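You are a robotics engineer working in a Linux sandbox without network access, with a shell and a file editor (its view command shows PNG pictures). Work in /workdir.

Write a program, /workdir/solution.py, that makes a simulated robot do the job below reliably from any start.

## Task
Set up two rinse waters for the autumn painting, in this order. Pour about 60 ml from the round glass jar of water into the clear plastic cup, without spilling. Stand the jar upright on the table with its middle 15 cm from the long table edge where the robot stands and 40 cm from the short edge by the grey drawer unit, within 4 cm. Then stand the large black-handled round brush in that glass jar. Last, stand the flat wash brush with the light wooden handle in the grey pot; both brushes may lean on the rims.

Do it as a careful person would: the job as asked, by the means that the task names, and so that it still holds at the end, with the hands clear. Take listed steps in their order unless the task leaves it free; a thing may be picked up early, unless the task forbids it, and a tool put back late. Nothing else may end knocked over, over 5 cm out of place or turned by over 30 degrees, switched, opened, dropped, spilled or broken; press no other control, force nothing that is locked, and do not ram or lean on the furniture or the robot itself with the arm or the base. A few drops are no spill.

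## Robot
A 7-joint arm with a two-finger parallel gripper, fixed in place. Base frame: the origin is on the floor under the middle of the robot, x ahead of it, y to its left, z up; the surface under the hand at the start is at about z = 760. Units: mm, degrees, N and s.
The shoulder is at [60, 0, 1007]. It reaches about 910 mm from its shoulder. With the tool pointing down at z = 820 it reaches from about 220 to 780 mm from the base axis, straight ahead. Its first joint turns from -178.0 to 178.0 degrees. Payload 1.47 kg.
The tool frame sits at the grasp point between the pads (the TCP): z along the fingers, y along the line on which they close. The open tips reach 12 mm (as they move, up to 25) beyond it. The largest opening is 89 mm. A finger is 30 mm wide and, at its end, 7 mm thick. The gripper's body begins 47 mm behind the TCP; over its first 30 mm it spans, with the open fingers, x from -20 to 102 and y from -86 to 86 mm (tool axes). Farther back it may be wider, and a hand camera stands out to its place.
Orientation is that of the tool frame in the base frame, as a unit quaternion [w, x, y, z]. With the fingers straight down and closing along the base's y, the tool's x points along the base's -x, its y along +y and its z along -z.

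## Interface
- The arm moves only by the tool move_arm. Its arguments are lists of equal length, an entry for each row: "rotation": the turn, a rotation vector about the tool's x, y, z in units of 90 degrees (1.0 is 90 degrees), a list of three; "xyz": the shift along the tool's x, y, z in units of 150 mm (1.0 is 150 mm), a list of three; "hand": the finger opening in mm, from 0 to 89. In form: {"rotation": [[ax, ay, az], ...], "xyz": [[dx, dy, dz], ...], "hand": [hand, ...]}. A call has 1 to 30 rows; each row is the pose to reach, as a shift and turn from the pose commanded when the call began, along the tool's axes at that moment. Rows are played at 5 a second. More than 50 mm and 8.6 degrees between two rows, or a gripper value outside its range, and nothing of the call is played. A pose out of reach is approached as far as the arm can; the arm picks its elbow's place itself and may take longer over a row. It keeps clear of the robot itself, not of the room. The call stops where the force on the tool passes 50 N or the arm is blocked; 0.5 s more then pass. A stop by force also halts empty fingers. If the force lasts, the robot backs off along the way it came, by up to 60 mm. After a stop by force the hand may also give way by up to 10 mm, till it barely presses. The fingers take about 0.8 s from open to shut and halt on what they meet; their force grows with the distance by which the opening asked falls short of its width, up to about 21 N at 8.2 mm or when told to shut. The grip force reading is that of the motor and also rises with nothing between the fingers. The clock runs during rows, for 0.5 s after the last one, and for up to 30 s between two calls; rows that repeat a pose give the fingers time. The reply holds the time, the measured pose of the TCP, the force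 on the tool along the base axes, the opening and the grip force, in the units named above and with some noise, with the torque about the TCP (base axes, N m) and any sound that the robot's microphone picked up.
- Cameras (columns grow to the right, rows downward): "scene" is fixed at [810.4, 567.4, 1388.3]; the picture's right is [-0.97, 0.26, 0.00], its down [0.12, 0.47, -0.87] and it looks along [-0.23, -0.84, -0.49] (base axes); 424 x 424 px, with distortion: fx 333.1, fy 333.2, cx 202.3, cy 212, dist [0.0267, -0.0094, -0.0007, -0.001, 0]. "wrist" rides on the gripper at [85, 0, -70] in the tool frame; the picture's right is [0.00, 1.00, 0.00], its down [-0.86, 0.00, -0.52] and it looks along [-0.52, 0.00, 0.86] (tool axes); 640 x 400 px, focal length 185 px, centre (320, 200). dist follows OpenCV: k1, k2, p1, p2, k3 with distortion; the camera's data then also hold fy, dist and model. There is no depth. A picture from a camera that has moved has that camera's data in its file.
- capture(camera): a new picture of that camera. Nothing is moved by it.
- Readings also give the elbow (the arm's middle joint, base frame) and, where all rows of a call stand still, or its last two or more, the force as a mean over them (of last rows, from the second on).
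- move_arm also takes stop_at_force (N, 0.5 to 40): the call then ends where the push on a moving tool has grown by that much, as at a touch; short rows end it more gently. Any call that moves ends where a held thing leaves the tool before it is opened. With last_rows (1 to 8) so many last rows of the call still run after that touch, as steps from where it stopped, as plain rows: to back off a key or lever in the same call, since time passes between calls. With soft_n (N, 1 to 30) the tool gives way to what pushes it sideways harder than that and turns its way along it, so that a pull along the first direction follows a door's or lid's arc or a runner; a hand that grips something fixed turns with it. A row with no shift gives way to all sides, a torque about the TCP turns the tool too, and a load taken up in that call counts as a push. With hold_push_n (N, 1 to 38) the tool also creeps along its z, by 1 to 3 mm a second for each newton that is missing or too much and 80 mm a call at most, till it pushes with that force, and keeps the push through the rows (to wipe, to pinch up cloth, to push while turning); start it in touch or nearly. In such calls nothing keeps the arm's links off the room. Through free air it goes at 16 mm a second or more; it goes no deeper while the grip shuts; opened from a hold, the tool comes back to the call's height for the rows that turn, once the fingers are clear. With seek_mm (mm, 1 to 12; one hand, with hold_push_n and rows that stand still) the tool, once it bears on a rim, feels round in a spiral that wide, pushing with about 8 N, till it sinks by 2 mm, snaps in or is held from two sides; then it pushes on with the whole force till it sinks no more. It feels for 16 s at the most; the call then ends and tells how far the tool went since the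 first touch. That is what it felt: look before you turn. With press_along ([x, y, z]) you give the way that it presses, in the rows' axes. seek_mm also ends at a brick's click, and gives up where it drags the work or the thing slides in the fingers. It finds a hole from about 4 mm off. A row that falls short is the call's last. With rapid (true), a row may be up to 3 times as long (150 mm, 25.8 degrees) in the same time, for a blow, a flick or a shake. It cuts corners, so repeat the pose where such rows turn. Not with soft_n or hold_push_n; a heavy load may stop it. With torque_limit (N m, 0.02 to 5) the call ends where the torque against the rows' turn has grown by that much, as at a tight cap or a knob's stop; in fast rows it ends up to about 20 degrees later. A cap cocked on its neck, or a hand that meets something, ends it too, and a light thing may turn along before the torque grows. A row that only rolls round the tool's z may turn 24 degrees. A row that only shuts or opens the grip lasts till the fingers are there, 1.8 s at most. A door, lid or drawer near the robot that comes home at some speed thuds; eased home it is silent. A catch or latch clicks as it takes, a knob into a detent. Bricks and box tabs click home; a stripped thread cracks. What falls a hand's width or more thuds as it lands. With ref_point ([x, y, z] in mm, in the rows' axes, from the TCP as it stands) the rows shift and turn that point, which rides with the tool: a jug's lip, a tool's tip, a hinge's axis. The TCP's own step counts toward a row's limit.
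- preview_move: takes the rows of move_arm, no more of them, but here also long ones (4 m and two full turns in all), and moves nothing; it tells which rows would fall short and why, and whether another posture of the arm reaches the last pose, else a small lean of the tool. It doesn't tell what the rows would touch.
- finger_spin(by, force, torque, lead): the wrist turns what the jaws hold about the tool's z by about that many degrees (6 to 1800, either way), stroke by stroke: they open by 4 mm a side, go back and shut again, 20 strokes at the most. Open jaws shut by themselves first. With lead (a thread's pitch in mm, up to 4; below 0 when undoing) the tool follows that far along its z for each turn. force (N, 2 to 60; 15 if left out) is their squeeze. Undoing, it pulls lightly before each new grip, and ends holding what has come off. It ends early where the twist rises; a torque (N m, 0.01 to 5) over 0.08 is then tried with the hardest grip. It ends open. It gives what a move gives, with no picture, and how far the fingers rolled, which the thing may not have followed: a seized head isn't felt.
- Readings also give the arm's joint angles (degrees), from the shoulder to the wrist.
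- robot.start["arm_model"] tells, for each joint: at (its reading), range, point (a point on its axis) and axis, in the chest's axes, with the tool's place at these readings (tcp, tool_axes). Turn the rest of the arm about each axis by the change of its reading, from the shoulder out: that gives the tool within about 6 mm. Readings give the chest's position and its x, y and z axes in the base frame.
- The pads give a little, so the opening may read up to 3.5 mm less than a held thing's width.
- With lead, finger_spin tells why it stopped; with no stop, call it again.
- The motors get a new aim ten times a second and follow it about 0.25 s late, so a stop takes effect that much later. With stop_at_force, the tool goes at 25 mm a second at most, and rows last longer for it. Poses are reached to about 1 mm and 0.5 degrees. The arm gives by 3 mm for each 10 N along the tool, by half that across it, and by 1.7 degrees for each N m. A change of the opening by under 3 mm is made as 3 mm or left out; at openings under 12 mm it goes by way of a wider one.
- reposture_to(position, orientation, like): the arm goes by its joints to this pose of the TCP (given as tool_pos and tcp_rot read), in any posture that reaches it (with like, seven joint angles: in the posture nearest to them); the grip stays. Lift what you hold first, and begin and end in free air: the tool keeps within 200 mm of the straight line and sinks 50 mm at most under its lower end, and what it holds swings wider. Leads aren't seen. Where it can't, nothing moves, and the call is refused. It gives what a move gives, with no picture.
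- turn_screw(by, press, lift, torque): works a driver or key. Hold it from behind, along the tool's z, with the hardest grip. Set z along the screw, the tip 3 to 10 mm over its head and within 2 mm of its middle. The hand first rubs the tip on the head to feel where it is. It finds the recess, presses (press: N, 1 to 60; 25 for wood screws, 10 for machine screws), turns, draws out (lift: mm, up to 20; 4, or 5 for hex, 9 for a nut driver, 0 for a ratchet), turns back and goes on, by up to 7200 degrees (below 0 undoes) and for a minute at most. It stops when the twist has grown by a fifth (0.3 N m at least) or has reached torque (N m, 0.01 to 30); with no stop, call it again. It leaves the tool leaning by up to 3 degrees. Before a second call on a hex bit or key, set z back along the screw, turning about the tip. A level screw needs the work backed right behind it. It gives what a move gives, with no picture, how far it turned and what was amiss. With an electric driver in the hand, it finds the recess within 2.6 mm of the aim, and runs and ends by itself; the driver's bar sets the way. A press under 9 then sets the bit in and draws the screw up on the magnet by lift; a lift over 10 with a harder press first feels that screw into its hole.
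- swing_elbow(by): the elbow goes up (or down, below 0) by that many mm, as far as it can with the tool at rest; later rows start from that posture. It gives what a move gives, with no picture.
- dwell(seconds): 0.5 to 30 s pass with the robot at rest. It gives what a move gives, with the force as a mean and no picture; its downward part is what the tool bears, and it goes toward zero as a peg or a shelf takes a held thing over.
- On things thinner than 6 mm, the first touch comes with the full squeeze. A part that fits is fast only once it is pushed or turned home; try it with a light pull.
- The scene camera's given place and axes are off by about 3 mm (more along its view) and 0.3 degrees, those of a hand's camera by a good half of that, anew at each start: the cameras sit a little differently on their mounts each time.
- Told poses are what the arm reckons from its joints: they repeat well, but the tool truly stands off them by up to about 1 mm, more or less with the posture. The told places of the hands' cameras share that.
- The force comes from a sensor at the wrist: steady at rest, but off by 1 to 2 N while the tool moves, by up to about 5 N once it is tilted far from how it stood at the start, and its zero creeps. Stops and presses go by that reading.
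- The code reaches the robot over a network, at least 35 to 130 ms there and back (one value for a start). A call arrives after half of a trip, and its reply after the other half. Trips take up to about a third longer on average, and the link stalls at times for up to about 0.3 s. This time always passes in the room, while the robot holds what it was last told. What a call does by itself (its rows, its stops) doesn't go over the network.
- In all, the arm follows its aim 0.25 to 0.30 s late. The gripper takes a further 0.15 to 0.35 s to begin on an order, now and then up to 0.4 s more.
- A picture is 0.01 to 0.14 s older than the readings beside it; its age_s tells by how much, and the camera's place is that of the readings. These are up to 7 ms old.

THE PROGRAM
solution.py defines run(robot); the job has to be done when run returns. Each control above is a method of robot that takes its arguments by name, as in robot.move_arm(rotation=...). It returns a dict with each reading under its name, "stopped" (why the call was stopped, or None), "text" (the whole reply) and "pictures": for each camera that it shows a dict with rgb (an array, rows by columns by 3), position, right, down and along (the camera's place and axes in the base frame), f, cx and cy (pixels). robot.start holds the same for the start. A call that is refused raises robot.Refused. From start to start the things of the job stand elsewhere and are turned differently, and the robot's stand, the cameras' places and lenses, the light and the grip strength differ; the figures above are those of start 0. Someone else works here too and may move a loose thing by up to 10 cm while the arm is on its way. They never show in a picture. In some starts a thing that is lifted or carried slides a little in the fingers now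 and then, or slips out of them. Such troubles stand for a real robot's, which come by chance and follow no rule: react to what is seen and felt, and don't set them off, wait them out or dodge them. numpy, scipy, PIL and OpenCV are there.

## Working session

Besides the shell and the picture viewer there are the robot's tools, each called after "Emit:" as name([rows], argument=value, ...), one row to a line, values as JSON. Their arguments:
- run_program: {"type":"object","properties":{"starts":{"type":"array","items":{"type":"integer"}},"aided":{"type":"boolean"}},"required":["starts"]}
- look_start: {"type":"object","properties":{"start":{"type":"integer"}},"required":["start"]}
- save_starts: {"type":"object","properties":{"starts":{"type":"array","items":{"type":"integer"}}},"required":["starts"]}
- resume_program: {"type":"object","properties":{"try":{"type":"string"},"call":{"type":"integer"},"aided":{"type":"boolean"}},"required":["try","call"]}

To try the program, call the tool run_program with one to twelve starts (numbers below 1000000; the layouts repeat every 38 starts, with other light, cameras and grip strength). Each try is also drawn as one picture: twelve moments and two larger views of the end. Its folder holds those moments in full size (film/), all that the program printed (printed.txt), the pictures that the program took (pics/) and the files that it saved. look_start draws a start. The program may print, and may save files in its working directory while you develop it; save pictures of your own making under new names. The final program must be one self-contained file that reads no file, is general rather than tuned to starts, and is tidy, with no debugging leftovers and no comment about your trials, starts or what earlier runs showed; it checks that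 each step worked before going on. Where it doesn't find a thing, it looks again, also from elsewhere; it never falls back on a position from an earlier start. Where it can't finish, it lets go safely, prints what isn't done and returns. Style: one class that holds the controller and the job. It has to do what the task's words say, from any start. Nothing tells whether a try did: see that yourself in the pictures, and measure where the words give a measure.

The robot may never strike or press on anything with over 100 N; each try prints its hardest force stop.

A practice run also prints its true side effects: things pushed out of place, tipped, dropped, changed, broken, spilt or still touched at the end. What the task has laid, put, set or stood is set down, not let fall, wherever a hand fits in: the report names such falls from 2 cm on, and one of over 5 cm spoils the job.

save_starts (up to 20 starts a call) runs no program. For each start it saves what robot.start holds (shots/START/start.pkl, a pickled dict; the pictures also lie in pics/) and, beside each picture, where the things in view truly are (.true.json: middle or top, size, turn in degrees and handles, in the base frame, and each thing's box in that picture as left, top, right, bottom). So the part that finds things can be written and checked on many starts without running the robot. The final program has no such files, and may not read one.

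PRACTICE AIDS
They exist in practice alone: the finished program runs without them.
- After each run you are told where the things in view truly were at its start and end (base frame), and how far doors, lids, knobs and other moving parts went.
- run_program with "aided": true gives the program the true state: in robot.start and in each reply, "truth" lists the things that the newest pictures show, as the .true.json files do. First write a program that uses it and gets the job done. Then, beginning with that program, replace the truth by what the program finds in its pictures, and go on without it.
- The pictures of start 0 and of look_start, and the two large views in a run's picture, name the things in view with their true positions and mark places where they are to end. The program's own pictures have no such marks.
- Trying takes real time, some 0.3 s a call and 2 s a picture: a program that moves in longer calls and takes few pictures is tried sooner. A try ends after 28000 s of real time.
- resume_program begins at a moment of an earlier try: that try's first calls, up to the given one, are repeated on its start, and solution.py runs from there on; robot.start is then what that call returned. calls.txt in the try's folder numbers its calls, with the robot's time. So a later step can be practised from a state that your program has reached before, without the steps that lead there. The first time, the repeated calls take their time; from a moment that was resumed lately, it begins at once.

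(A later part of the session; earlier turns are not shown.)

```bash
cd /workdir; sed -n 1,420p dev/main.py
```

```text
"""Sets up two rinse waters: pours from the jar into the cup, parks the jar, stands two brushes.

Everything is found with the hand camera, by fitting known outlines to its pictures. Moves are
tried on a model of the arm and the room before they are made. Units: mm, degrees, ml.
"""
import cv2
import numpy as np
from scipy import optimize
from scipy.spatial.transform import Rotation

TABLE = 760.0                 # height of the table top
PARK = (150.0, 398.0)         # the jar's place, from the long and the short table edge
DOSE = 60.0                   # to be poured
FIRST_DOSE = 47.0             # the first pour aims low; the rest is topped up by sight
OPEN, NARROW, SHUT = 89.0, 20.0, 0.0
UP = np.array([0.0, 0.0, 1.0])
AIR = TABLE + 300.0           # from this height on the hand is clear of what stands on the table
CARRY = TABLE + 235.0         # the height of the jar's rim on its way
SIDES = range(-150, 151, 15)  # headings from which the jar may be brought
UNFIT = 1000.0                # the cost of a route that can't be taken

# Vessels: height, outer radius at the rim, and the jar's outer radius over its height.
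JAR_H, JAR_R = 96.0, 35.0
CUP_H, CUP_R = 96.0, 40.0
POT_H, POT_R = 120.0, 50.0
JAR_WALL = ([0, 4, 10, 20, 33, 55, 70, 83, 96], [29, 34, 38.5, 42, 43.5, 42.2, 40.3, 38, 35])
BULK = {"jar": (41, TABLE + JAR_H), "cup": (CUP_R, TABLE + CUP_H), "pot": (POT_R, TABLE + POT_H)}
LIP_AHEAD = -6.0              # the lip's place past the cup's middle: the stream carries forward
POUR_LAG = 3.7                # a brief pour needs this much more tilt than a standing one

# Brushes: where handle, ferrule and bristles end (from the butt), the grip's distance from
# the end that goes into the vessel, and the handle's half width along it.
BRUSHES = {
    "round brush": {"vessel": "jar", "bristles down": True, "parts": (158, 202, 235), "grip": 172.0},
    "flat brush": {"vessel": "pot", "bristles down": False, "parts": (142, 184, 210), "grip": 160.0}}
HANDLE = ([0, 0.78, 1], [2.4, 5.6, 4.4])
# How a brush leans in a vessel: the floor's height, the foot's distance from the middle, the lean.
SEATS = {"jar": (9.0, 22.0, 27.5), "pot": (13.0, 34.0, 33.0)}

# Table places are given from the corner by the drawer unit: across the table, along it.
SEARCH = {"jar": [(660, 560), (680, 740), (640, 380), (330, 560), (170, 400)],
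          "cup": [(150, 650), (200, 800), (200, 480), (450, 560)],
          "pot": [(170, 200), (220, 350), (400, 200)],
          "round brush": [(300, 700), (220, 520), (480, 660), (220, 850), (220, 250)],
          "flat brush": [(330, 170), (200, 300), (460, 260), (200, 100), (220, 560)]}
# Keep-out boxes of the room: (from, to) across the table, along it and in height.
ROOM = np.array([
    (0, 950, 0, 1900, 0, 760), (343, 660, 595, 805, 0, 784),              # table, palette
    (465, 720, 165, 290, 0, 803), (620, 700, 40, 125, 0, 825),            # sponge and tape, timer
    (485, 575, 15, 135, 0, 985), (780, 950, 20, 300, 0, 1045),            # spray bottle, paper roll
    (335, 950, -900, -33, 0, 906), (935, 1100, -900, 1900, 0, 2500),      # drawer unit, wall
    (315, 665, 850, 1110, 0, 808), (690, 950, 1100, 1900, 0, 900),        # easel foot, things behind it
    (325, 390, 846, 1265, 0, 850), (390, 450, 846, 1265, 0, 892),         # sloping drawing board
    (450, 510, 846, 1265, 0, 931), (510, 570, 846, 1265, 865, 968),
    (570, 622, 846, 1265, 915, 996), (500, 740, 925, 1050, 0, 1060)], float)
DISHES = ((500, 355, 45, 803), (620, 355, 45, 803))              # table place, radius, top
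COLUMNS = ((60, 0, 68, 1070), (-121, 159, 35, 2000))             # the robot's foot and pole, base frame

# The hand in the tool frame: balls that cover it (x, y, z, radius), its camera, and the
# outline of a fully open finger as that camera sees it.
HAND = np.array([
    (0, 0, -250, 46), (0, 0, -205, 42), (0, 0, -165, 42), (0, -42, -168, 14),
    (0, 20, -125, 38), (0, -20, -125, 38), (0, 24, -92, 33), (0, -24, -92, 33),
    (0, 30, -62, 25), (0, -30, -62, 25), (-42, 0, -110, 22), (-42, 0, -90, 22),
    (90, 0, -80, 20), (58, 0, -105, 10)], float)
CAMERA = np.array([85.0, 0.0, -70.0])
FINGER = np.array([(14.2, 53.5, -23.7), (14.2, 52, 11.8), (14.2, 45, 11.5), (-14, 44.4, 11.2), (-15.7, 45, -24.5)])


class Setback(Exception):
    """A step did not work out."""


# -------------------------------------------------------------------- poses

def pose(place=(0, 0, 0), yaw=0.0, tilt=0.0, roll=0.0):
    """A 4 x 4 pose whose z axis is tilted from the vertical toward the heading yaw."""
    out = np.eye(4)
    out[:3, :3] = Rotation.from_euler("ZYZ", [yaw, tilt, roll], degrees=True).as_matrix()
    out[:3, 3] = place
    return out


def pointing(place, yaw, pitch):
    """The tool pointing pitch degrees below the heading yaw, with its camera on top."""
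    return pose(place, yaw, 90 + pitch, 180)


def shifted(start, by):
    out = np.array(start)
    out[..., :3, 3] += by
    return out


def backed(tool, by):
    return shifted(tool, -by * tool[:3, 2])


def placed(frame, points):
    return np.asarray(points) @ frame[:3, :3].T + frame[:3, 3]


def between(a, b, parts):
    """Poses on the straight way from a to b (single or stacked), at the given fractions."""
    parts = np.asarray(parts, float)
    turn = Rotation.from_matrix((np.swapaxes(a[..., :3, :3], -1, -2) @ b[..., :3, :3]).reshape(-1, 3, 3))
    steps = turn.as_rotvec().reshape(a.shape[:-2] + (1, 3)) * parts[:, None]
    out = np.repeat(a[..., None, :, :], len(parts), -3)
    out[..., :3, :3] = out[..., :3, :3] @ Rotation.from_rotvec(steps.reshape(-1, 3)).as_matrix().reshape(
        steps.shape + (3,))
    out[..., :3, 3] += (b - a)[..., None, :3, 3] * parts[:, None]
    return out


def apart(a, b):
    """Distance and angle between two poses."""
    angle = Rotation.from_matrix(a[:3, :3].T @ b[:3, :3]).magnitude()
    return np.linalg.norm(a[:3, 3] - b[:3, 3]), np.degrees(angle)


def heading(vector):
    return np.degrees(np.arctan2(vector[1], vector[0]))


def level(yaw):
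    yaw = np.radians(yaw)
    return np.stack([np.cos(yaw), np.sin(yaw), 0 * yaw], -1)


def at(xy, z):
    xy = np.asarray(xy, float)
    return np.stack(np.broadcast_arrays(xy[..., 0], xy[..., 1], z), -1)


def wrapped(angle):
    return (angle + 180.0) % 360.0 - 180.0


# -------------------------------------------------------------------- vessels and water

def jar_bore(height):
    return np.interp(height, *JAR_WALL) - np.interp(height, (30, JAR_H), (2.2, 3.3))


def cup_bore(height):
    return 26.0 + 0.11 * height


def volume(bore, floor, height):
    return np.pi * np.mean(bore(np.linspace(floor, height, 60)) ** 2) * (height - floor) / 1000


def tilt_that_keeps(amount):
    """The jar's tilt at which that much water stays in it."""
    h, tilts = np.arange(4.5, JAR_H), np.arange(89.0, 10, -1)
    edge = jar_bore(JAR_H) - (JAR_H - h) / np.tan(np.radians(tilts))[:, None]
    x = np.clip(edge / jar_bore(h), -1, 1)
    kept = np.sum(jar_bore(h) ** 2 * (np.arccos(x) - x * np.sqrt(1 - x * x)), 1) / 1000
    return np.interp(amount, kept, tilts)


def lip_height(tilt, ahead, clear=13.0):
    """How far over the cup's rim the jar's lip must be for the jar's wall to clear that rim."""
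    h = np.linspace(0, JAR_H, 49)
    out, down = np.interp(h, *JAR_WALL) - JAR_R, JAR_H - h
    sin, cos = np.sin(np.radians(tilt)), np.cos(np.radians(tilt))
    inside = out * cos - down * sin + ahead + CUP_R + 2
    room = np.sqrt(np.maximum(clear ** 2 - np.minimum(inside, 0) ** 2, 0))
    return np.max((out * sin + down * cos + room)[inside > -clear])


# -------------------------------------------------------------------- pictures
# A curve is an array (..., 2, points, 3): its points, and points a little further along it.

def ring(radius, height, count=40):
    angle = np.linspace(0, 360, count, endpoint=False) + [[0], [0.5]]
    return np.asarray(radius)[..., None, None, None] * level(angle) + np.asarray(height)[..., None, None, None] * UP


def polyline(corners, count=10):
    corners = np.asarray(corners, float)
    parts = (np.arange(count) + 1.0) / (count + 1) + [[0], [0.001]]
    return (corners[:-1, None] + parts[:, None, :, None] * np.diff(corners, axis=0)[:, None]).reshape(2, -1, 3)


def project(picture, points):
    rays = (points - picture["position"]) @ np.transpose([picture["right"], picture["down"], picture["along"]])
    centre = picture["cx"] - 0.5, picture["cy"] - 0.5
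    return rays[..., :2] / np.maximum(rays[..., 2:], 0.01) * picture["f"] + centre


def sample(image, pixels):
    """The image's values at the pixel places; zero outside it."""
    flat = np.clip(pixels.reshape(-1, 2), -10, 5000).astype(np.float32)
    rows = np.resize(flat, (len(flat) // 1024 + 1, 1024, 2))
    values = cv2.remap(image, rows, None, cv2.INTER_LINEAR).reshape(-1, *image.shape[2:])
    return values[:len(flat)].reshape(pixels.shape[:-1] + image.shape[2:])


def beside(picture, curve, aside=0.0):
    """Pixel places that many mm to the right of a curve, and its normals there."""
    pixels = project(picture, curve)
    normal = (pixels[..., 1, :, ::-1] - pixels[..., 0, :, ::-1]) * (-1, 1)
    normal /= np.linalg.norm(normal, axis=-1, keepdims=True) + 1e-9
    depth = np.maximum((curve[..., 0, :, :] - picture["position"]) @ picture["along"], 1.0)
    return pixels[..., 0, :, :] + normal * (aside * picture["f"] / depth)[..., None], normal


def outline(picture, curve, aside=0.0, edges="edges"):
    """How well the picture's edges follow a curve, 1 at best."""
    pixels, normal = beside(picture, curve, aside)
    seen, (x, y) = sample(picture[edges], pixels), np.moveaxis(normal, -1, 0)
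    return np.mean(seen[..., 0] * (x * x - y * y) + 2 * seen[..., 1] * x * y, -1)


def contrast(picture, curve, channel, reach=0.8, aside=0.0):
    """How much brighter it is right of a curve than left of it, reach pixels away; 1 at best."""
    pixels, normal = beside(picture, curve, aside)
    sides = np.array([pixels + reach * normal, pixels - reach * normal])
    right, left = sample(picture["colour"], sides)[..., channel]
    return np.mean(np.tanh((right - left) / 0.35) * (sample(picture["clear"], sides).min(0) > 0.99), -1)


def develop(picture, covers):
    """Adds log colours, edge directions and the part that the covers (convex bodies) leave clear."""
    clear = np.ones(picture["rgb"].shape[:2], np.float32)
    for cover in covers:
        cv2.fillConvexPoly(clear, cv2.convexHull(project(picture, cover).round().astype(np.int32)), 0)
    colour = cv2.GaussianBlur(np.log(picture["rgb"].astype(np.float32) + 15), (0, 0), 0.7)
    dy, dx = np.gradient(colour, axis=(0, 1))
    power = np.sum(dx * dx + dy * dy, 2)
    scale = 0.6 * power + 1.2 * cv2.GaussianBlur(power, (0, 0), 2.0) + 12 * np.percentile(power, 30) + 1e-5
    edges = np.dstack([np.sum(dx * dx - dy * dy, 2), np.sum(2 * dx * dy, 2)]) / scale[..., None]
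    edges = cv2.GaussianBlur(edges.astype(np.float32), (0, 0), 0.6)
    return {**picture, "clear": clear, "colour": colour, "all edges": edges, "edges": edges * clear[..., None]}


def grid(*axes):
    return np.stack(np.meshgrid(*axes, indexing="ij"), -1).reshape(-1, len(axes))


def best_fit(score, candidates, step):
    """The best fit near the most promising candidates, searched in steps of that size; also its score."""
    offsets = grid(*[(-1, 0, 1)] * len(step)) * step
    for _ in range(3):
        values = np.concatenate([score(candidates[k:k + 2000]) for k in range(0, len(candidates), 2000)])
        leaders = candidates[np.argsort(-values)[:16]]
        candidates = np.unique(np.round(leaders[:, None] + offsets, 3).reshape(-1, len(step)), axis=0)
    found = optimize.minimize(lambda x: -score(x[None])[0], leaders[0], method="Nelder-Mead", options={
        "initial_simplex": leaders[0] + np.vstack([np.zeros(len(step)), np.diag(step) / 2]),
        "xatol": 0.03, "fatol": 1.0})
    return found.x, -found.fun


def vessel_tint(picture, name, spots):
    """How far the colours at the spots are from those of that vessel; 0 where they agree."""
    radius, height, (darkest, lightest), blue = {"jar": (24, 22, (-0.55, -0.05), 0.045),
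                                                 "cup": (20, 8, (-0.75, 0.0), 0.015),
                                                 "pot": (34, POT_H, (-3.0, -0.8), 0.02)}[name]
    pixels = project(picture, at(spots, TABLE)[:, None] + ring(radius, height, 11)[0])
    tones = sample(picture["colour"], pixels) - picture["white"]
    light = tones.mean(-1)
    hue = np.hypot(tones[..., 2] - tones[..., 0] - blue, 2 * (tones[..., 1] - light))
    wrong = 2 * np.maximum(hue - 0.06, 0) + np.abs(light - np.clip(light, darkest, lightest))
    return np.median(wrong * (sample(picture["clear"], pixels) > 0.99), 1)


def vessel_score(picture, name, spots):
    """How much the picture looks like that vessel standing at each of the spots."""
    feet = at(spots, TABLE)[:, None, None]
    if name == "jar":
        rim, levels = feet + ring(33.7, JAR_H - 1.4), np.arange(16.0, 62, 4)
        water = outline(picture, feet[:, None] + ring(jar_bore(levels), levels, 20)).max(1)
        dark_rim = 0.4 * contrast(picture, rim, 1, 1, 1.95) - 0.6 * contrast(picture, rim, 1, 1, -1.95)
        fit = 0.25 * outline(picture, rim, 1.95) + 0.5 * dark_rim + 0.25 * water
    elif name == "cup":
        rim = feet + ring(CUP_R, CUP_H - 1)
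        fit = 0.7 * outline(picture, rim) + 0.3 * outline(picture, feet + ring(28.5, 1))
    else:
        rim = feet + ring(POT_R - 1, POT_H - 1)
        fit = outline(picture, rim)
    shown = sample(picture["clear"], project(picture, rim[:, 0])).mean(1)
    return fit / np.maximum(shown, 0.7) - vessel_tint(picture, name, spots)


def brush_colour(picture, name):
    """An image that is 1 where the colour is that brush's, -1 where it is not, 0 where hidden."""
    red, green, blue = np.moveaxis(picture["colour"] - picture["white"], -1, 0)
    if name == "round brush":
        like = np.minimum((-green - 0.7) / 0.2, (0.3 - np.abs(red - blue)) / 0.08)
    else:
        like = np.minimum((green - blue - 0.14) / 0.06, (red - green - 0.08) / 0.06)
    return (np.tanh(like) * picture["clear"]).astype(np.float32)


def brush_score(picture, like, name, butts, ways):
    """How much the picture looks like that brush running from each butt along each way."""
    handle, ferrule, _ = BRUSHES[name]["parts"]
    shaft = np.linspace(4, handle - 3, 13)
    total = weight = 0.0
    for along, aside, share in ((shaft, 0, 0.42), (shaft[::2], 10, -0.14), (shaft[::2], -10, -0.14),
                                (np.linspace(handle + 3, ferrule - 3, 5), 0, -0.15),
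                                (np.array([-3, -7, -12]), 0, -0.07), (ferrule + np.array([4, 10, 16]), 0, 0.08)):
        curve = butts[:, None, None] + (along + [[0], [1]])[..., None] * ways[:, None, None]
        pixels = beside(picture, curve, aside)[0]
        total += share * sample(like, pixels).mean(-1)
        weight += abs(share) * sample(picture["clear"], pixels).mean(-1)
    return total / (0.55 * weight + 0.45)


class RinseWaters:
    """The arm's controller and the job."""

    def __init__(self, robot):
        self.robot = robot
        self.hand = OPEN
        self.note(robot.start)
        model = robot.start["arm_model"]
        chest = np.array(robot.start["chest position"])
        self.joint_zero = np.array(model["at"])
        self.joint_axis = np.array(model["axis"]) / np.linalg.norm(model["axis"], axis=1)[:, None]
        self.joint_point = np.array(model["point"]) + chest
        self.joint_range = np.array(model["range"])
        self.joint_range[3], self.joint_range[5] = (-15, 165), (-92, 140)    # short of folding onto itself
        self.tool_zero = pose(np.array(model["tcp"]) + chest)
        self.tool_zero[:3, :3] = Rotation.from_matrix(np.transpose(model["tool_axes"])).as_matrix()
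        self.random = np.random.default_rng(0)
        self.camera_error = np.zeros(3)
        self.corner = None            # pose of the table corner: x across the table, y along it
        self.place = {}               # where the vessels were last seen to stand
        self.lying = {}               # where the brushes were last seen to lie
        self.load = None              # the name of what is in the hand
        self.held = None              # its pose in the tool frame
        self.gripped = None           # that pose, and the one seen, when the jar was gripped
        self.way_back = None          # the route on which the held brush was picked up
        self.in_jar = self.in_cup = 0.0
        self.tries = 0                # failed tries at the present step

    # ---------------------------------------------------------------- motion

    def note(self, reply):
        w, x, y, z = reply["tcp_rot"]
        self.tool = pose(reply["tool_pos"])
        self.tool[:3, :3] = Rotation.from_quat([x, y, z, w]).as_matrix()
        self.joints = np.array(reply["joint angles"])
        self.gap = reply["finger_gap"]
        self.stopped = reply.get("stopped")

    def play(self, rows, **options):
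        """Plays tool poses as rows; returns why the arm stopped, or None."""
        for first in range(0, len(rows), 30):
            local = np.linalg.inv(self.tool) @ np.array(rows[first:first + 30])
            self.note(self.robot.move_arm(
                rotation=(Rotation.from_matrix(local[:, :3, :3]).as_rotvec() / (np.pi / 2)).tolist(),
                xyz=(local[:, :3, 3] / 150).tolist(), hand=[float(self.hand)] * len(local), **options))
            self.check_load()
            if self.stopped:
                break
        return self.stopped

    def check_load(self):
        if self.load and (self.gap < (60 if self.load == "jar" else 2.5) or "left the tool" in str(self.stopped)):
            name, self.load = self.load, None
            (self.lying if name in BRUSHES else self.place)[name] = self.tool[:2, 3]
            raise Setback(f"the {name} left the fingers")

    def move(self, *stations, step=42.0, turn=7.5, smooth=False):
        """Goes through the stations in straight lines; smooth legs start and end gently."""
        rows, last = [], self.tool
        for number, station in enumerate(stations, 1):
            length, angle = apart(last, station)
            if length < 0.01 and angle < 0.01 and number < len(stations):
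                continue
            count = int(np.ceil(max(length / step, angle / turn, 0.5) * (1.6 if smooth else 1)))
            parts = np.arange(1, count + 1) / count
            rows += list(between(last, station, (1 - np.cos(np.pi * parts)) / 2 if smooth else parts))
            last = station
            if smooth or number == len(stations):
                self.follow(rows)
                rows = []

    def follow(self, rows):
        if self.play(rows):
            raise Setback(f"the arm stopped: {self.stopped}")
        length, angle = apart(self.tool, rows[-1])
        if length > 12 or angle > 4:
            raise Setback("the arm fell short of its aim")

    def feel(self, target, force):
        """Creeps toward the target; tells whether something was touched on the way."""
        count = int(apart(self.tool, target)[0] / 3) + 1
        return bool(self.play(between(self.tool, target, np.arange(1, count + 1) / count), stop_at_force=force))

    def grip(self, opening):
        self.hand = opening
        self.play([self.tool])

    def release(self, opening):
        self.load = None
        self.grip(opening)

    def take_posture(self, target, joints):
        x, y, z, w = Rotation.from_matrix(target[:3, :3]).as_quat()
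        self.note(self.robot.reposture_to(position=target[:3, 3].tolist(), orientation=[w, x, y, z],
                                          like=joints.tolist()))
        self.check_load()
        if self.stopped:
            raise Setback(f"the arm stopped: {self.stopped}")

    def rise(self, back=0.0):
        """Takes the hand up into free air, first drawing it back by that much."""
        if self.tool[2, 3] < AIR - 10:
            inward = -level(heading(self.tool[:3, 3] - self.joint_point[1]))
            firsts = [shifted(backed(self.tool, by), 20 * UP) for by in (back, back / 2)]
            routes = [[first, shifted(first, max(AIR - first[2, 3], 0) * UP + by * inward)]
                      for first in firsts for by in (0, 60, 150, -80)]
            cost = self.judge(routes, self.joints, self.gap, skip=["jar"] if back else [])[0]
            route = routes[np.argmin(cost + 50 * (np.arange(8) > 3))]
            if back:
                self.move(route[0], step=20)
```

```bash
cd /workdir; sed -n 420,800p dev/main.py
```

```text
                self.move(route[0], step=20)
            self.move(*route)

    # ---------------------------------------------------------------- planning

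    def links(self, joints):
        """Tool poses, joint axes and joint points for a stack of joint angles."""
        angle = np.radians(joints - self.joint_zero)
        turn, shift = np.tile(np.eye(3), (len(joints), 1, 1)), np.zeros((len(joints), 3))
        axes, points = [], []
        for i, (axis, point) in enumerate(zip(self.joint_axis, self.joint_point)):
            axes.append(turn @ axis)
            points.append(turn @ point + shift)
            cross = np.cross(np.eye(3), axis)
            turn = turn @ (np.eye(3) + np.sin(angle[:, i, None, None]) * cross
                           + (1 - np.cos(angle[:, i, None, None])) * (cross @ cross))
            shift = points[-1] - turn @ point
        tool = np.tile(np.eye(4), (len(joints), 1, 1))
        tool[:, :3, :3], tool[:, :3, 3] = turn, shift
        return tool @ self.tool_zero, np.stack(axes, 1), np.stack(points, 1)

    def solve(self, joints, targets, rounds, damping=4.0):
        """Least joint motion toward the targets, as the arm does it; also gives what is missing."""
        for left in range(rounds, -1, -1):
            tool, axes, points = self.links(joints)
            twist = Rotation.from_matrix(targets[:, :3, :3] @ tool[:, :3, :3].transpose(0, 2, 1)).as_rotvec()
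            error = np.hstack([(targets - tool)[:, :3, 3], 200 * twist])
            if not left:
                return joints, np.linalg.norm(error, axis=1)
            effect = np.concatenate([np.cross(axes, tool[:, None, :3, 3] - points), 200 * axes], 2)
            normal = effect.transpose(0, 2, 1) @ effect + damping ** 2 * np.eye(6)
            step = np.degrees(effect @ np.linalg.solve(normal, error[..., None]))[..., 0]
            joints = joints + step * (25 / np.maximum(np.abs(step).max(1, keepdims=True), 25))

    def clearance(self, joints, opening, load=(), skip=()):
        """Least distance of the arm, the hand and its load from the room and the robot's foot."""
        tool, axes, points = self.links(joints)
        shoulder, elbow, wrist = points[:, 1], points[:, 3], points[:, 4]
        fingers = [ball for side in (-1, 1) for ball in (
            (0, side * (0.34 * opening + 42), -38 - 0.33 * opening, 15),
            (0, side * (opening / 2 + 7), -20 - opening / 8, 11),
            (8, side * (opening / 2 + 6), 1 - opening / 8, 7), (-8, side * (opening / 2 + 6), 1 - opening / 8, 7))]
        balls = np.array([*HAND, *fingers, *load])
        arm = [(0.35 * shoulder + 0.65 * elbow, 72), (elbow + 35 * axes[:, 3], 60), (elbow - 25 * axes[:, 3], 60),
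               (wrist - 290 * axes[:, 4] + 15 * axes[:, 3], 58), (wrist - 235 * axes[:, 4], 48),
               (wrist - 190 * axes[:, 4], 46), (wrist - 150 * axes[:, 4], 44),
               (wrist - 100 * axes[:, 4] - 40 * axes[:, 5], 38), (wrist - 50 * axes[:, 4] - 58 * axes[:, 5], 36),
               (wrist - 52 * axes[:, 5], 42), (wrist + 5 * axes[:, 5], 44),
               ((wrist + tool[:, :3, 3] - 205 * tool[:, :3, 2]) / 2, 42)]
        centres = np.concatenate([np.stack([centre for centre, _ in arm], 1),
                                  balls[:, :3] @ tool[:, :3, :3].transpose(0, 2, 1) + tool[:, None, :3, 3]], 1)
        radii = np.r_[[radius for _, radius in arm], balls[:, 3]]
        x, y, z = np.moveaxis(centres, -1, 0)
        free = np.full(x.shape, 1e3)
        posts = [(*xy, *BULK[name]) for name, xy in self.place.items() if name not in skip]
        if self.corner is not None:
            posts += [(*self.on_table(u, v), radius, top) for u, v, radius, top in DISHES]
            u, v, _ = np.moveaxis((centres - self.corner[:3, 3]) @ self.corner[:3, :3], -1, 0)
            for u0, u1, v0, v1, z0, z1 in ROOM:
                free = np.minimum(free, np.sqrt((u - np.clip(u, u0, u1)) ** 2 + (v - np.clip(v, v0, v1)) ** 2
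                                                + (z - np.clip(z, z0, z1)) ** 2))
        for i, (px, py, radius, top) in enumerate([*COLUMNS, *posts]):
            away = np.hypot(np.maximum(np.hypot(x - px, y - py) - radius, 0), np.maximum(z - top, 0))
            first = 3 if i == 0 else 0
            free[:, first:] = np.minimum(free, away)[:, first:]
        for part in (0.0, 0.35):
            upper_arm = (shoulder + part * (elbow - shoulder))[:, None]
            free[:, 8:] = np.minimum(free, np.linalg.norm(centres - upper_arm, axis=2) - 90)[:, 8:]
        return (free - radii).min(1)

    def judge(self, routes, joints, opening, load=(), skip=()):
        """Follows each route from its joint angles: the costs (over UNFIT: unfit) and the last angles."""
        routes = np.array(routes)
        joints = np.broadcast_to(joints, (len(routes), 7))
        routes = np.concatenate([self.links(joints)[0][:, None], routes], 1)
        room, slack = np.full((2, len(routes)), 1e3)
        least_room = np.minimum(self.clearance(joints, opening, load, skip) - 2, 0)
        fault, travel = np.zeros((2, len(routes)))
        for leg in range(routes.shape[1] - 1):
            a, b = routes[:, leg], routes[:, leg + 1]
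            size = np.linalg.norm((b - a)[:, :3] * [250, 250, 250, 1], axis=(1, 2)).max()
            count = int(np.clip(size / 55, 2, 14))
            for targets in np.moveaxis(between(a, b, np.arange(1, count + 1) / count), 1, 0):
                before = joints
                joints, missing = self.solve(joints, targets, 4)
                jump = np.abs(joints - before).max(1)
                travel += jump
                fault = np.maximum(fault, np.maximum(missing - 1.0, (jump - 40) / 5))
                slack = np.minimum(slack, np.minimum(joints - self.joint_range[:, 0],
                                                     self.joint_range[:, 1] - joints).min(1))
                room = np.minimum(room, self.clearance(joints, opening, load, skip))
        elbow = self.links(joints)[2][:, 3, 2] - self.joint_point[1, 2]
        cost = (300 / (np.maximum(room, 0) + 4) + 30 * np.exp(-np.maximum(slack, 0) / 10) + travel / 60
                + (300 - elbow) / 80 + np.sum((joints[:, ::2] / 110) ** 2, 1) + fault - np.minimum(room, 0)
                + UNFIT * ((fault > 0) | (room < least_room) | (slack < 3)))
        return cost, joints

    def postures(self, targets, count):
        """Various postures that reach the targets: the targets' indices and the joint angles."""
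        index = np.repeat(np.arange(len(targets)), count)
        wrist = targets[index, :3, 3] - 250 * targets[index, :3, 2] - self.joint_point[1]
        joints = self.random.uniform([-45, -10, -60, 60, -160, -50, -150], [45, 50, 60, 120, 160, 100, 150],
                                     (len(index), 7))
        joints[:, 0] += heading(wrist.T)
        joints, _ = self.solve(joints, targets[index], 25, 40.0)
        joints, missing = self.solve(joints, targets[index], 10)
        joints = wrapped(joints)
        good = (missing < 1) & np.all((joints > self.joint_range[:, 0]) & (joints < self.joint_range[:, 1]), 1)
        return index[good], joints[good]

    def prepare(self, routes, extra, opening, sequel=lambda *_: 0.0, skip=(), load=()):
        """Picks a route and a posture that also suit the sequel, and goes to the route's first pose."""
        routes, count = np.array(routes), len(routes)
        entry, first = self.judge(routes[:, :1], self.joints, self.gap, load)
        index, others = self.postures(routes[:, 0], 8)
        if len(index):
            swing = [self.clearance(self.joints + part * (others - self.joints), self.gap, load)
                     for part in np.linspace(0, 1, 13)]
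            entry = np.r_[entry, 6 + np.abs(others - self.joints).max(1) / 40
                          + 40 * np.exp(-np.maximum(np.min(swing, 0) - 20, -90) / 25)]
        index, first = np.r_[np.arange(count), index], np.r_[first, others]
        cost, last = self.judge(routes[index], first, opening, skip=skip)
        cost += (extra + self.random.uniform(0, 8 * self.tries, count))[index] + entry
        found = []
        for k in np.argsort(cost)[:12]:
            if cost[k] > UNFIT or (len(found) >= 3 and min(found)[0] < cost[k] + 30):
                break
            found.append((cost[k] + sequel(index[k], last[k]), k))
        for total, k in sorted(found):
            if total < UNFIT:
                try:
                    if k < count:
                        self.move(routes[k, 0])
                    else:
                        self.take_posture(routes[index[k], 0], first[k])
                    return index[k]
                except self.robot.Refused:
                    continue
        raise Setback("no clear way was found")

    # ---------------------------------------------------------------- looking

    def on_table(self, u, v):
        return placed(self.corner, at(np.stack([u, v], -1), 0))[..., :2]

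    def covers(self):
        """Convex bodies round the palm, the fingers and a held jar, in the base frame."""
        half, tip = self.gap / 2, 25 - 11 * (self.gap / OPEN) ** 2
        bodies = [grid((-30, 26), (-45, 45), (-47, -75))]
        for side in (-1, 1):
            bodies.append([(x, side * (half + y), tip - z) for x in (-16, 16)
                           for y, z in ((-1, -1), (8, -1), (16, 20), (-1, 50), (16, 50))])
            bodies.append([(x, side * y, z) for x in (-12, 12) for y, z in (
                (half, tip - 40), (half + 22, tip - 42), (half / 1.5 + 58, -55), (40, -75))])
        if self.load == "jar":
            bodies.append(placed(self.held, ring([37, 43], [0, -55])[:, 0].reshape(-1, 3)))
        return [placed(self.tool, body) for body in bodies]

    def look(self):
        """A picture of the hand camera, with the colour of the bare table as its white."""
        picture = dict(self.robot.capture(camera="wrist")["pictures"]["wrist"])
        picture["position"] = np.array(picture["position"]) + self.tool[:3, :3] @ self.camera_error
        picture = {**develop(picture, self.covers()), "tool": self.tool}
        if self.corner is not None:
            spots = self.on_table(*grid(np.arange(10, 930, 12), np.arange(10, 1200, 12)).T)
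            pixels = project(picture, at(spots, TABLE))
            tones = sample(picture["colour"], pixels)[sample(picture["clear"], pixels) > 0.99]
            tones = tones if len(tones) > 50 else picture["colour"].reshape(-1, 3)
            rank = np.argsort(tones.min(1))
            picture["white"] = np.median(tones[rank[len(rank) * 6 // 10:len(rank) * 9 // 10]], 0)
        return picture

    def view(self, xy, distance, steep=80.0, yaw=0.0):
        """Brings the hand camera to look at a spot on the table, from near the given direction."""
        options = [(yaw + turn, steep - flatter, distance + farther, abs(turn) / 6 + flatter / 2 + farther / 6)
                   for turn in (0, -25, 25, -60, 60, -100, 100) for flatter in (0, 15) for farther in (0, 70)]
        routes = []
        for turn, slope, away, _ in options:
            target = pointing((0, 0, 0), turn, slope - 13)
            eye = at(xy, TABLE + 40) - away * pointing((0, 0, 0), turn, slope)[:3, 2]
            routes.append([shifted(target, eye - target[:3, :3] @ CAMERA)])
        self.rise()
        if self.hand != OPEN:
            self.grip(OPEN)
        self.prepare(routes, np.array(options)[:, 3], OPEN)
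        return self.look()

    def fit_camera(self, pictures):
        """Measures where the camera truly sits on the hand, from the open fingers in its pictures."""
        curve = np.concatenate([polyline(FINGER), polyline(FINGER * (1, -1, 1))], 1)

        def score(errors):
            return np.mean([outline(picture, placed(picture["tool"], curve - errors[:, None, None]), 0, "all edges")
                            for picture in pictures], 0)

        error, fit = best_fit(score, grid(*[np.arange(-8, 8.1, 1)] * 3), (0.7, 0.7, 0.7))
        if fit > 0.3:
            self.camera_error = self.camera_error + error
            for picture in pictures:
                picture["position"] += picture["tool"][:3, :3] @ error

    def fit_corner(self, picture):
        """Finds the long table edge and the short one that meets it; tells whether both were seen."""
        def edge(lines, start, way, side):
            ways = level(lines[:, 2] + way)[:, None, None]
            curve = at(lines[:, :2], TABLE)[:, None, None] + (start + [[0], [1]])[..., None] * ways
            shown = sample(picture["clear"], project(picture, curve[:, 0])).mean(1)
            steps = [side * contrast(picture, curve, 2, reach) for reach in (1.2, 4, 12)]
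            return (steps[0] + np.minimum(steps[1], steps[2])) / 2 / np.maximum(shown, 0.4)

        (x, _, yaw), long_fit = best_fit(lambda lines: edge(lines * (1, 0, 1), np.arange(-700, 600, 20), 90, 1),
                                         grid(np.arange(60.0, 450, 4), [0], np.arange(-15, 15.1, 0.5)), (2, 1, 0.3))

        def corners(along):
            return np.c_[(x, 0) + along * level(yaw + 90)[:2], np.full(len(along), yaw)]

        along, short_fit = best_fit(lambda along: edge(corners(along), np.arange(15, 520, 12), 0, -1),
                                    grid(np.arange(-1100, 0, 2)), (1,))
        found = min(long_fit, short_fit) > 0.4
        if found:
            self.corner = pose(at(corners(along[None])[0, :2], 0), yaw)
        return found

    def spots(self, picture, around, reach, least):
        """Table places round a spot, under two pixels apart in the picture, and their spacing."""
        step = max(1.7 * np.linalg.norm(at(around, TABLE + 60) - picture["position"]) / picture["f"], least)
        spots = around + grid(*[np.arange(-reach, reach + step, step)] * 2)
        u, v = ((spots - self.corner[:2, 3]) @ self.corner[:2, :2]).T
        return spots[(u > 5) & (u < 900) & (v > 5)], step

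    def find_vessel(self, picture, name, around, reach):
        """Where the vessel stands within reach of a spot, or None."""
        spots, step = self.spots(picture, around, reach, 1.0)
        if len(spots):
            spots = spots[np.argsort(vessel_tint(picture, name, spots), kind="stable")[:9000]]
            spot, fit = best_fit(lambda spots: vessel_score(picture, name, spots), spots, (step / 2, step / 2))
            if fit > 0.3:
                return spot
        return None

    def find_brush(self, picture, name, around, reach, yaws=range(0, 360, 4)):
        """Tip and butt of the brush lying within reach of a spot, or None."""
        handle, _, length = BRUSHES[name]["parts"]
        like = brush_colour(picture, name)
        spots, step = self.spots(picture, around, reach, 2.8)
        if not len(spots):
            return None
        thick = sample(like, project(picture, at(spots, TABLE + 5)))
        rim = sample(like, project(picture, at(spots, TABLE + 5)[:, None] + ring(13, 0, 12)[0])).mean(1)
        spots = spots[np.argsort(rim - 2 * thick)[:500]]
        shaft = np.linspace(4, handle - 3, 25)

        def lying(places):
            ways = level(places[:, 2])
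            return at(places[:, :2], TABLE + 5) - 0.7 * handle * ways, ways

        def rough(places):
            return brush_score(picture, like, name, *lying(places))

        def fine(places):
            butts, ways = lying(places)
            curve = butts[:, None, None] + (shaft + [[0], [1]])[..., None] * ways[:, None, None]
            width = np.interp(shaft / handle, *HANDLE)
            return rough(places) + contrast(picture, curve, 2, 1, width) - contrast(picture, curve, 2, 1, -width)

        index, yaw = grid(np.arange(len(spots)), np.arange(len(yaws))).T
        place, _ = best_fit(rough, np.c_[spots[index], np.array(yaws)[yaw]], (step, step, 1.3))
        along, across, turn = grid(np.arange(-8, 9, 2), np.arange(-3, 3.1, 1), np.arange(-2, 2.1, 0.5)).T
        nearby = along[:, None] * level(place[2]) + across[:, None] * level(place[2] + 90) + turn[:, None] * UP
        place, _ = best_fit(fine, place + nearby, (1, 1, 0.4))
        if rough(place[None])[0] < 0.62:
            return None
        (butt,), (way,) = lying(place[None])
        self.lying[name] = (butt + length / 2 * way)[:2]
        return np.array([butt + length * way, butt])[:, :2]

    def search(self, name):
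        """Looks where the thing was last seen, then at other parts of the table, till it is found."""
        known = (self.lying if name in BRUSHES else self.place).get(name)
        spots = ([] if known is None else [known]) + [self.on_table(*spot) for spot in SEARCH[name]]
        for number, spot in enumerate(spots):
            far = np.linalg.norm(spot) > 680
            picture = self.view(spot, 420 if far else 330 if name in BRUSHES else 380, 62 if far else 80,
                                (0, 50, -50)[(number // 2 + self.tries // 2) % 3])
            found = (self.find_brush if name in BRUSHES else self.find_vessel)(picture, name, spot, 330)
            if found is not None:
                if name not in BRUSHES:
                    self.place[name] = found
                return found
        raise Setback(f"the {name} was not found")

    def confirm(self, picture, name):
        """Refits a vessel's place from close by; gives its shift, which may only be slight."""
        before = self.place[name]
        for reach in (14, 130):
            seen = self.find_vessel(picture, name, before, reach)
            if seen is not None:
                self.place[name] = seen
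                if np.linalg.norm(seen - before) < 15:
                    return at(seen - before, 0)
                break
        raise Setback(f"the {name} is not where it was")

    def survey(self):
        """Finds the table corner, the pot and the cup."""
        pictures = [self.look()]
        for place, yaw in (((400, -150), -15), ((420, -380), 0), ((430, 60), -30), ((330, -300), -60)):
            self.prepare([[pointing(at(place, 1150), yaw + turn, 65)] for turn in (0, -10, 10)], 0, OPEN)
            pictures.append(self.look())
            if self.fit_corner(pictures[-1]):
                break
        else:
            raise Setback("the table corner was not found")
        areas = {name: self.on_table(*SEARCH[name][0]) for name in ("pot", "cup")}
        views = {name: self.view(xy, 380) for name, xy in areas.items()}
        self.fit_camera([*pictures, *views.values()])
        self.fit_corner(pictures[-1])
        for name, xy in areas.items():
            seen = self.find_vessel(views[name], name, xy, 260)
            self.place[name] = self.search(name) if seen is None else seen

    # ---------------------------------------------------------------- the jar

    def jar_grasps(self, xy):
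        """Ways to take the jar from the side: their costs, their routes, and how far to draw it in.

        A route ends with two grips. The first, high on the taper, centres the jar and draws it in
        if it stands far off. The second, by the belly, holds it near its centre of mass."""
        offset = at(xy, 0) - self.joint_point[1]
        turns = (0, -9, 9, -18, 18, 26, 34, 42) if np.linalg.norm(offset[:2]) > 600 else range(-120, 121, 20)
        costs, routes, pulls = [], [], []
        for pitch, height, nearest in ((28, 58, 4.5), (20, 58, 1.0), (12, 58, -1.0), (20, 64, 0.0), (12, 64, -2.0)):
            for turn in turns:
                yaw = heading(offset) + turn
                for short in np.arange(nearest, 17, 2.0):
                    grasp = pointing(at(xy, TABLE + height) - short * level(yaw), yaw, pitch)
                    wrist = grasp[:3, 3] - 247 * grasp[:3, 2] - self.joint_point[1]
                    along = wrist @ grasp[:3, 2]
                    if np.hypot(along, np.sqrt(wrist @ wrist - along ** 2) - 76) < 647:
                        break
                else:
                    continue
                high = shifted(grasp, (80 - height) * UP)
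                hover = shifted(backed(high, 120), 15 * UP)
                for aside in (0, 60):
                    side = -aside * self.corner[:3, 1]
                    costs.append((short - nearest) + abs(pitch - 20) / 4 + 2 * (height - 58)
                                 + min(abs(turn), 45) / 8 + aside / 30)
                    routes.append([shifted(backed(hover, 80), 110 * UP + 2 * side), shifted(hover, side),
                                   shifted(backed(high, 58), 4 * UP), high, grasp])
                    pulls.append((nearest - short) * level(yaw))
        if not routes:
            raise Setback("the jar is out of reach")
        return np.array(costs), routes, pulls

    @staticmethod
    def upright(tool, xy):
        """The pose in the tool frame of the rim of a jar that stands there."""
        return np.linalg.inv(tool) @ pose(at(xy, TABLE + JAR_H), heading(tool[:3, 2]))

    def see_rim(self, picture, held):
        """The pose of the jar's rim between the fingers as the picture shows it, or None."""
        jar = self.tool @ held
        rim = ring(33.7, -1.4, 72)
        curve, aside = np.concatenate([rim, rim[:, 24:49]], 1), np.repeat([1.95, -1.95], [72, 25])
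        ray = placed(np.linalg.inv(jar), picture["position"])
        ray /= np.linalg.norm(ray)
        axes = np.array([ray, np.cross(ray, [0, 1, 0]), [0, 1, 0]])

        def poses(changes):
            out = np.tile(np.eye(4), (len(changes), 1, 1))
            out[:, :3, :3] = Rotation.from_euler("y", changes[:, 3:], degrees=True).as_matrix()
            out[:, :3, 3] = changes[:, :3] @ axes
            return jar @ out

        def score(changes):
            jars = poses(changes)[:, None]
            curves = curve @ np.swapaxes(jars[..., :3, :3], -1, -2) + jars[..., None, :3, 3]
            return outline(picture, curves, aside, "all edges")

        change, fit = best_fit(score, grid(np.arange(-16, 11, 1.0), np.arange(-14, 14.1, 0.6), (-0.9, 0, 0.9),
```

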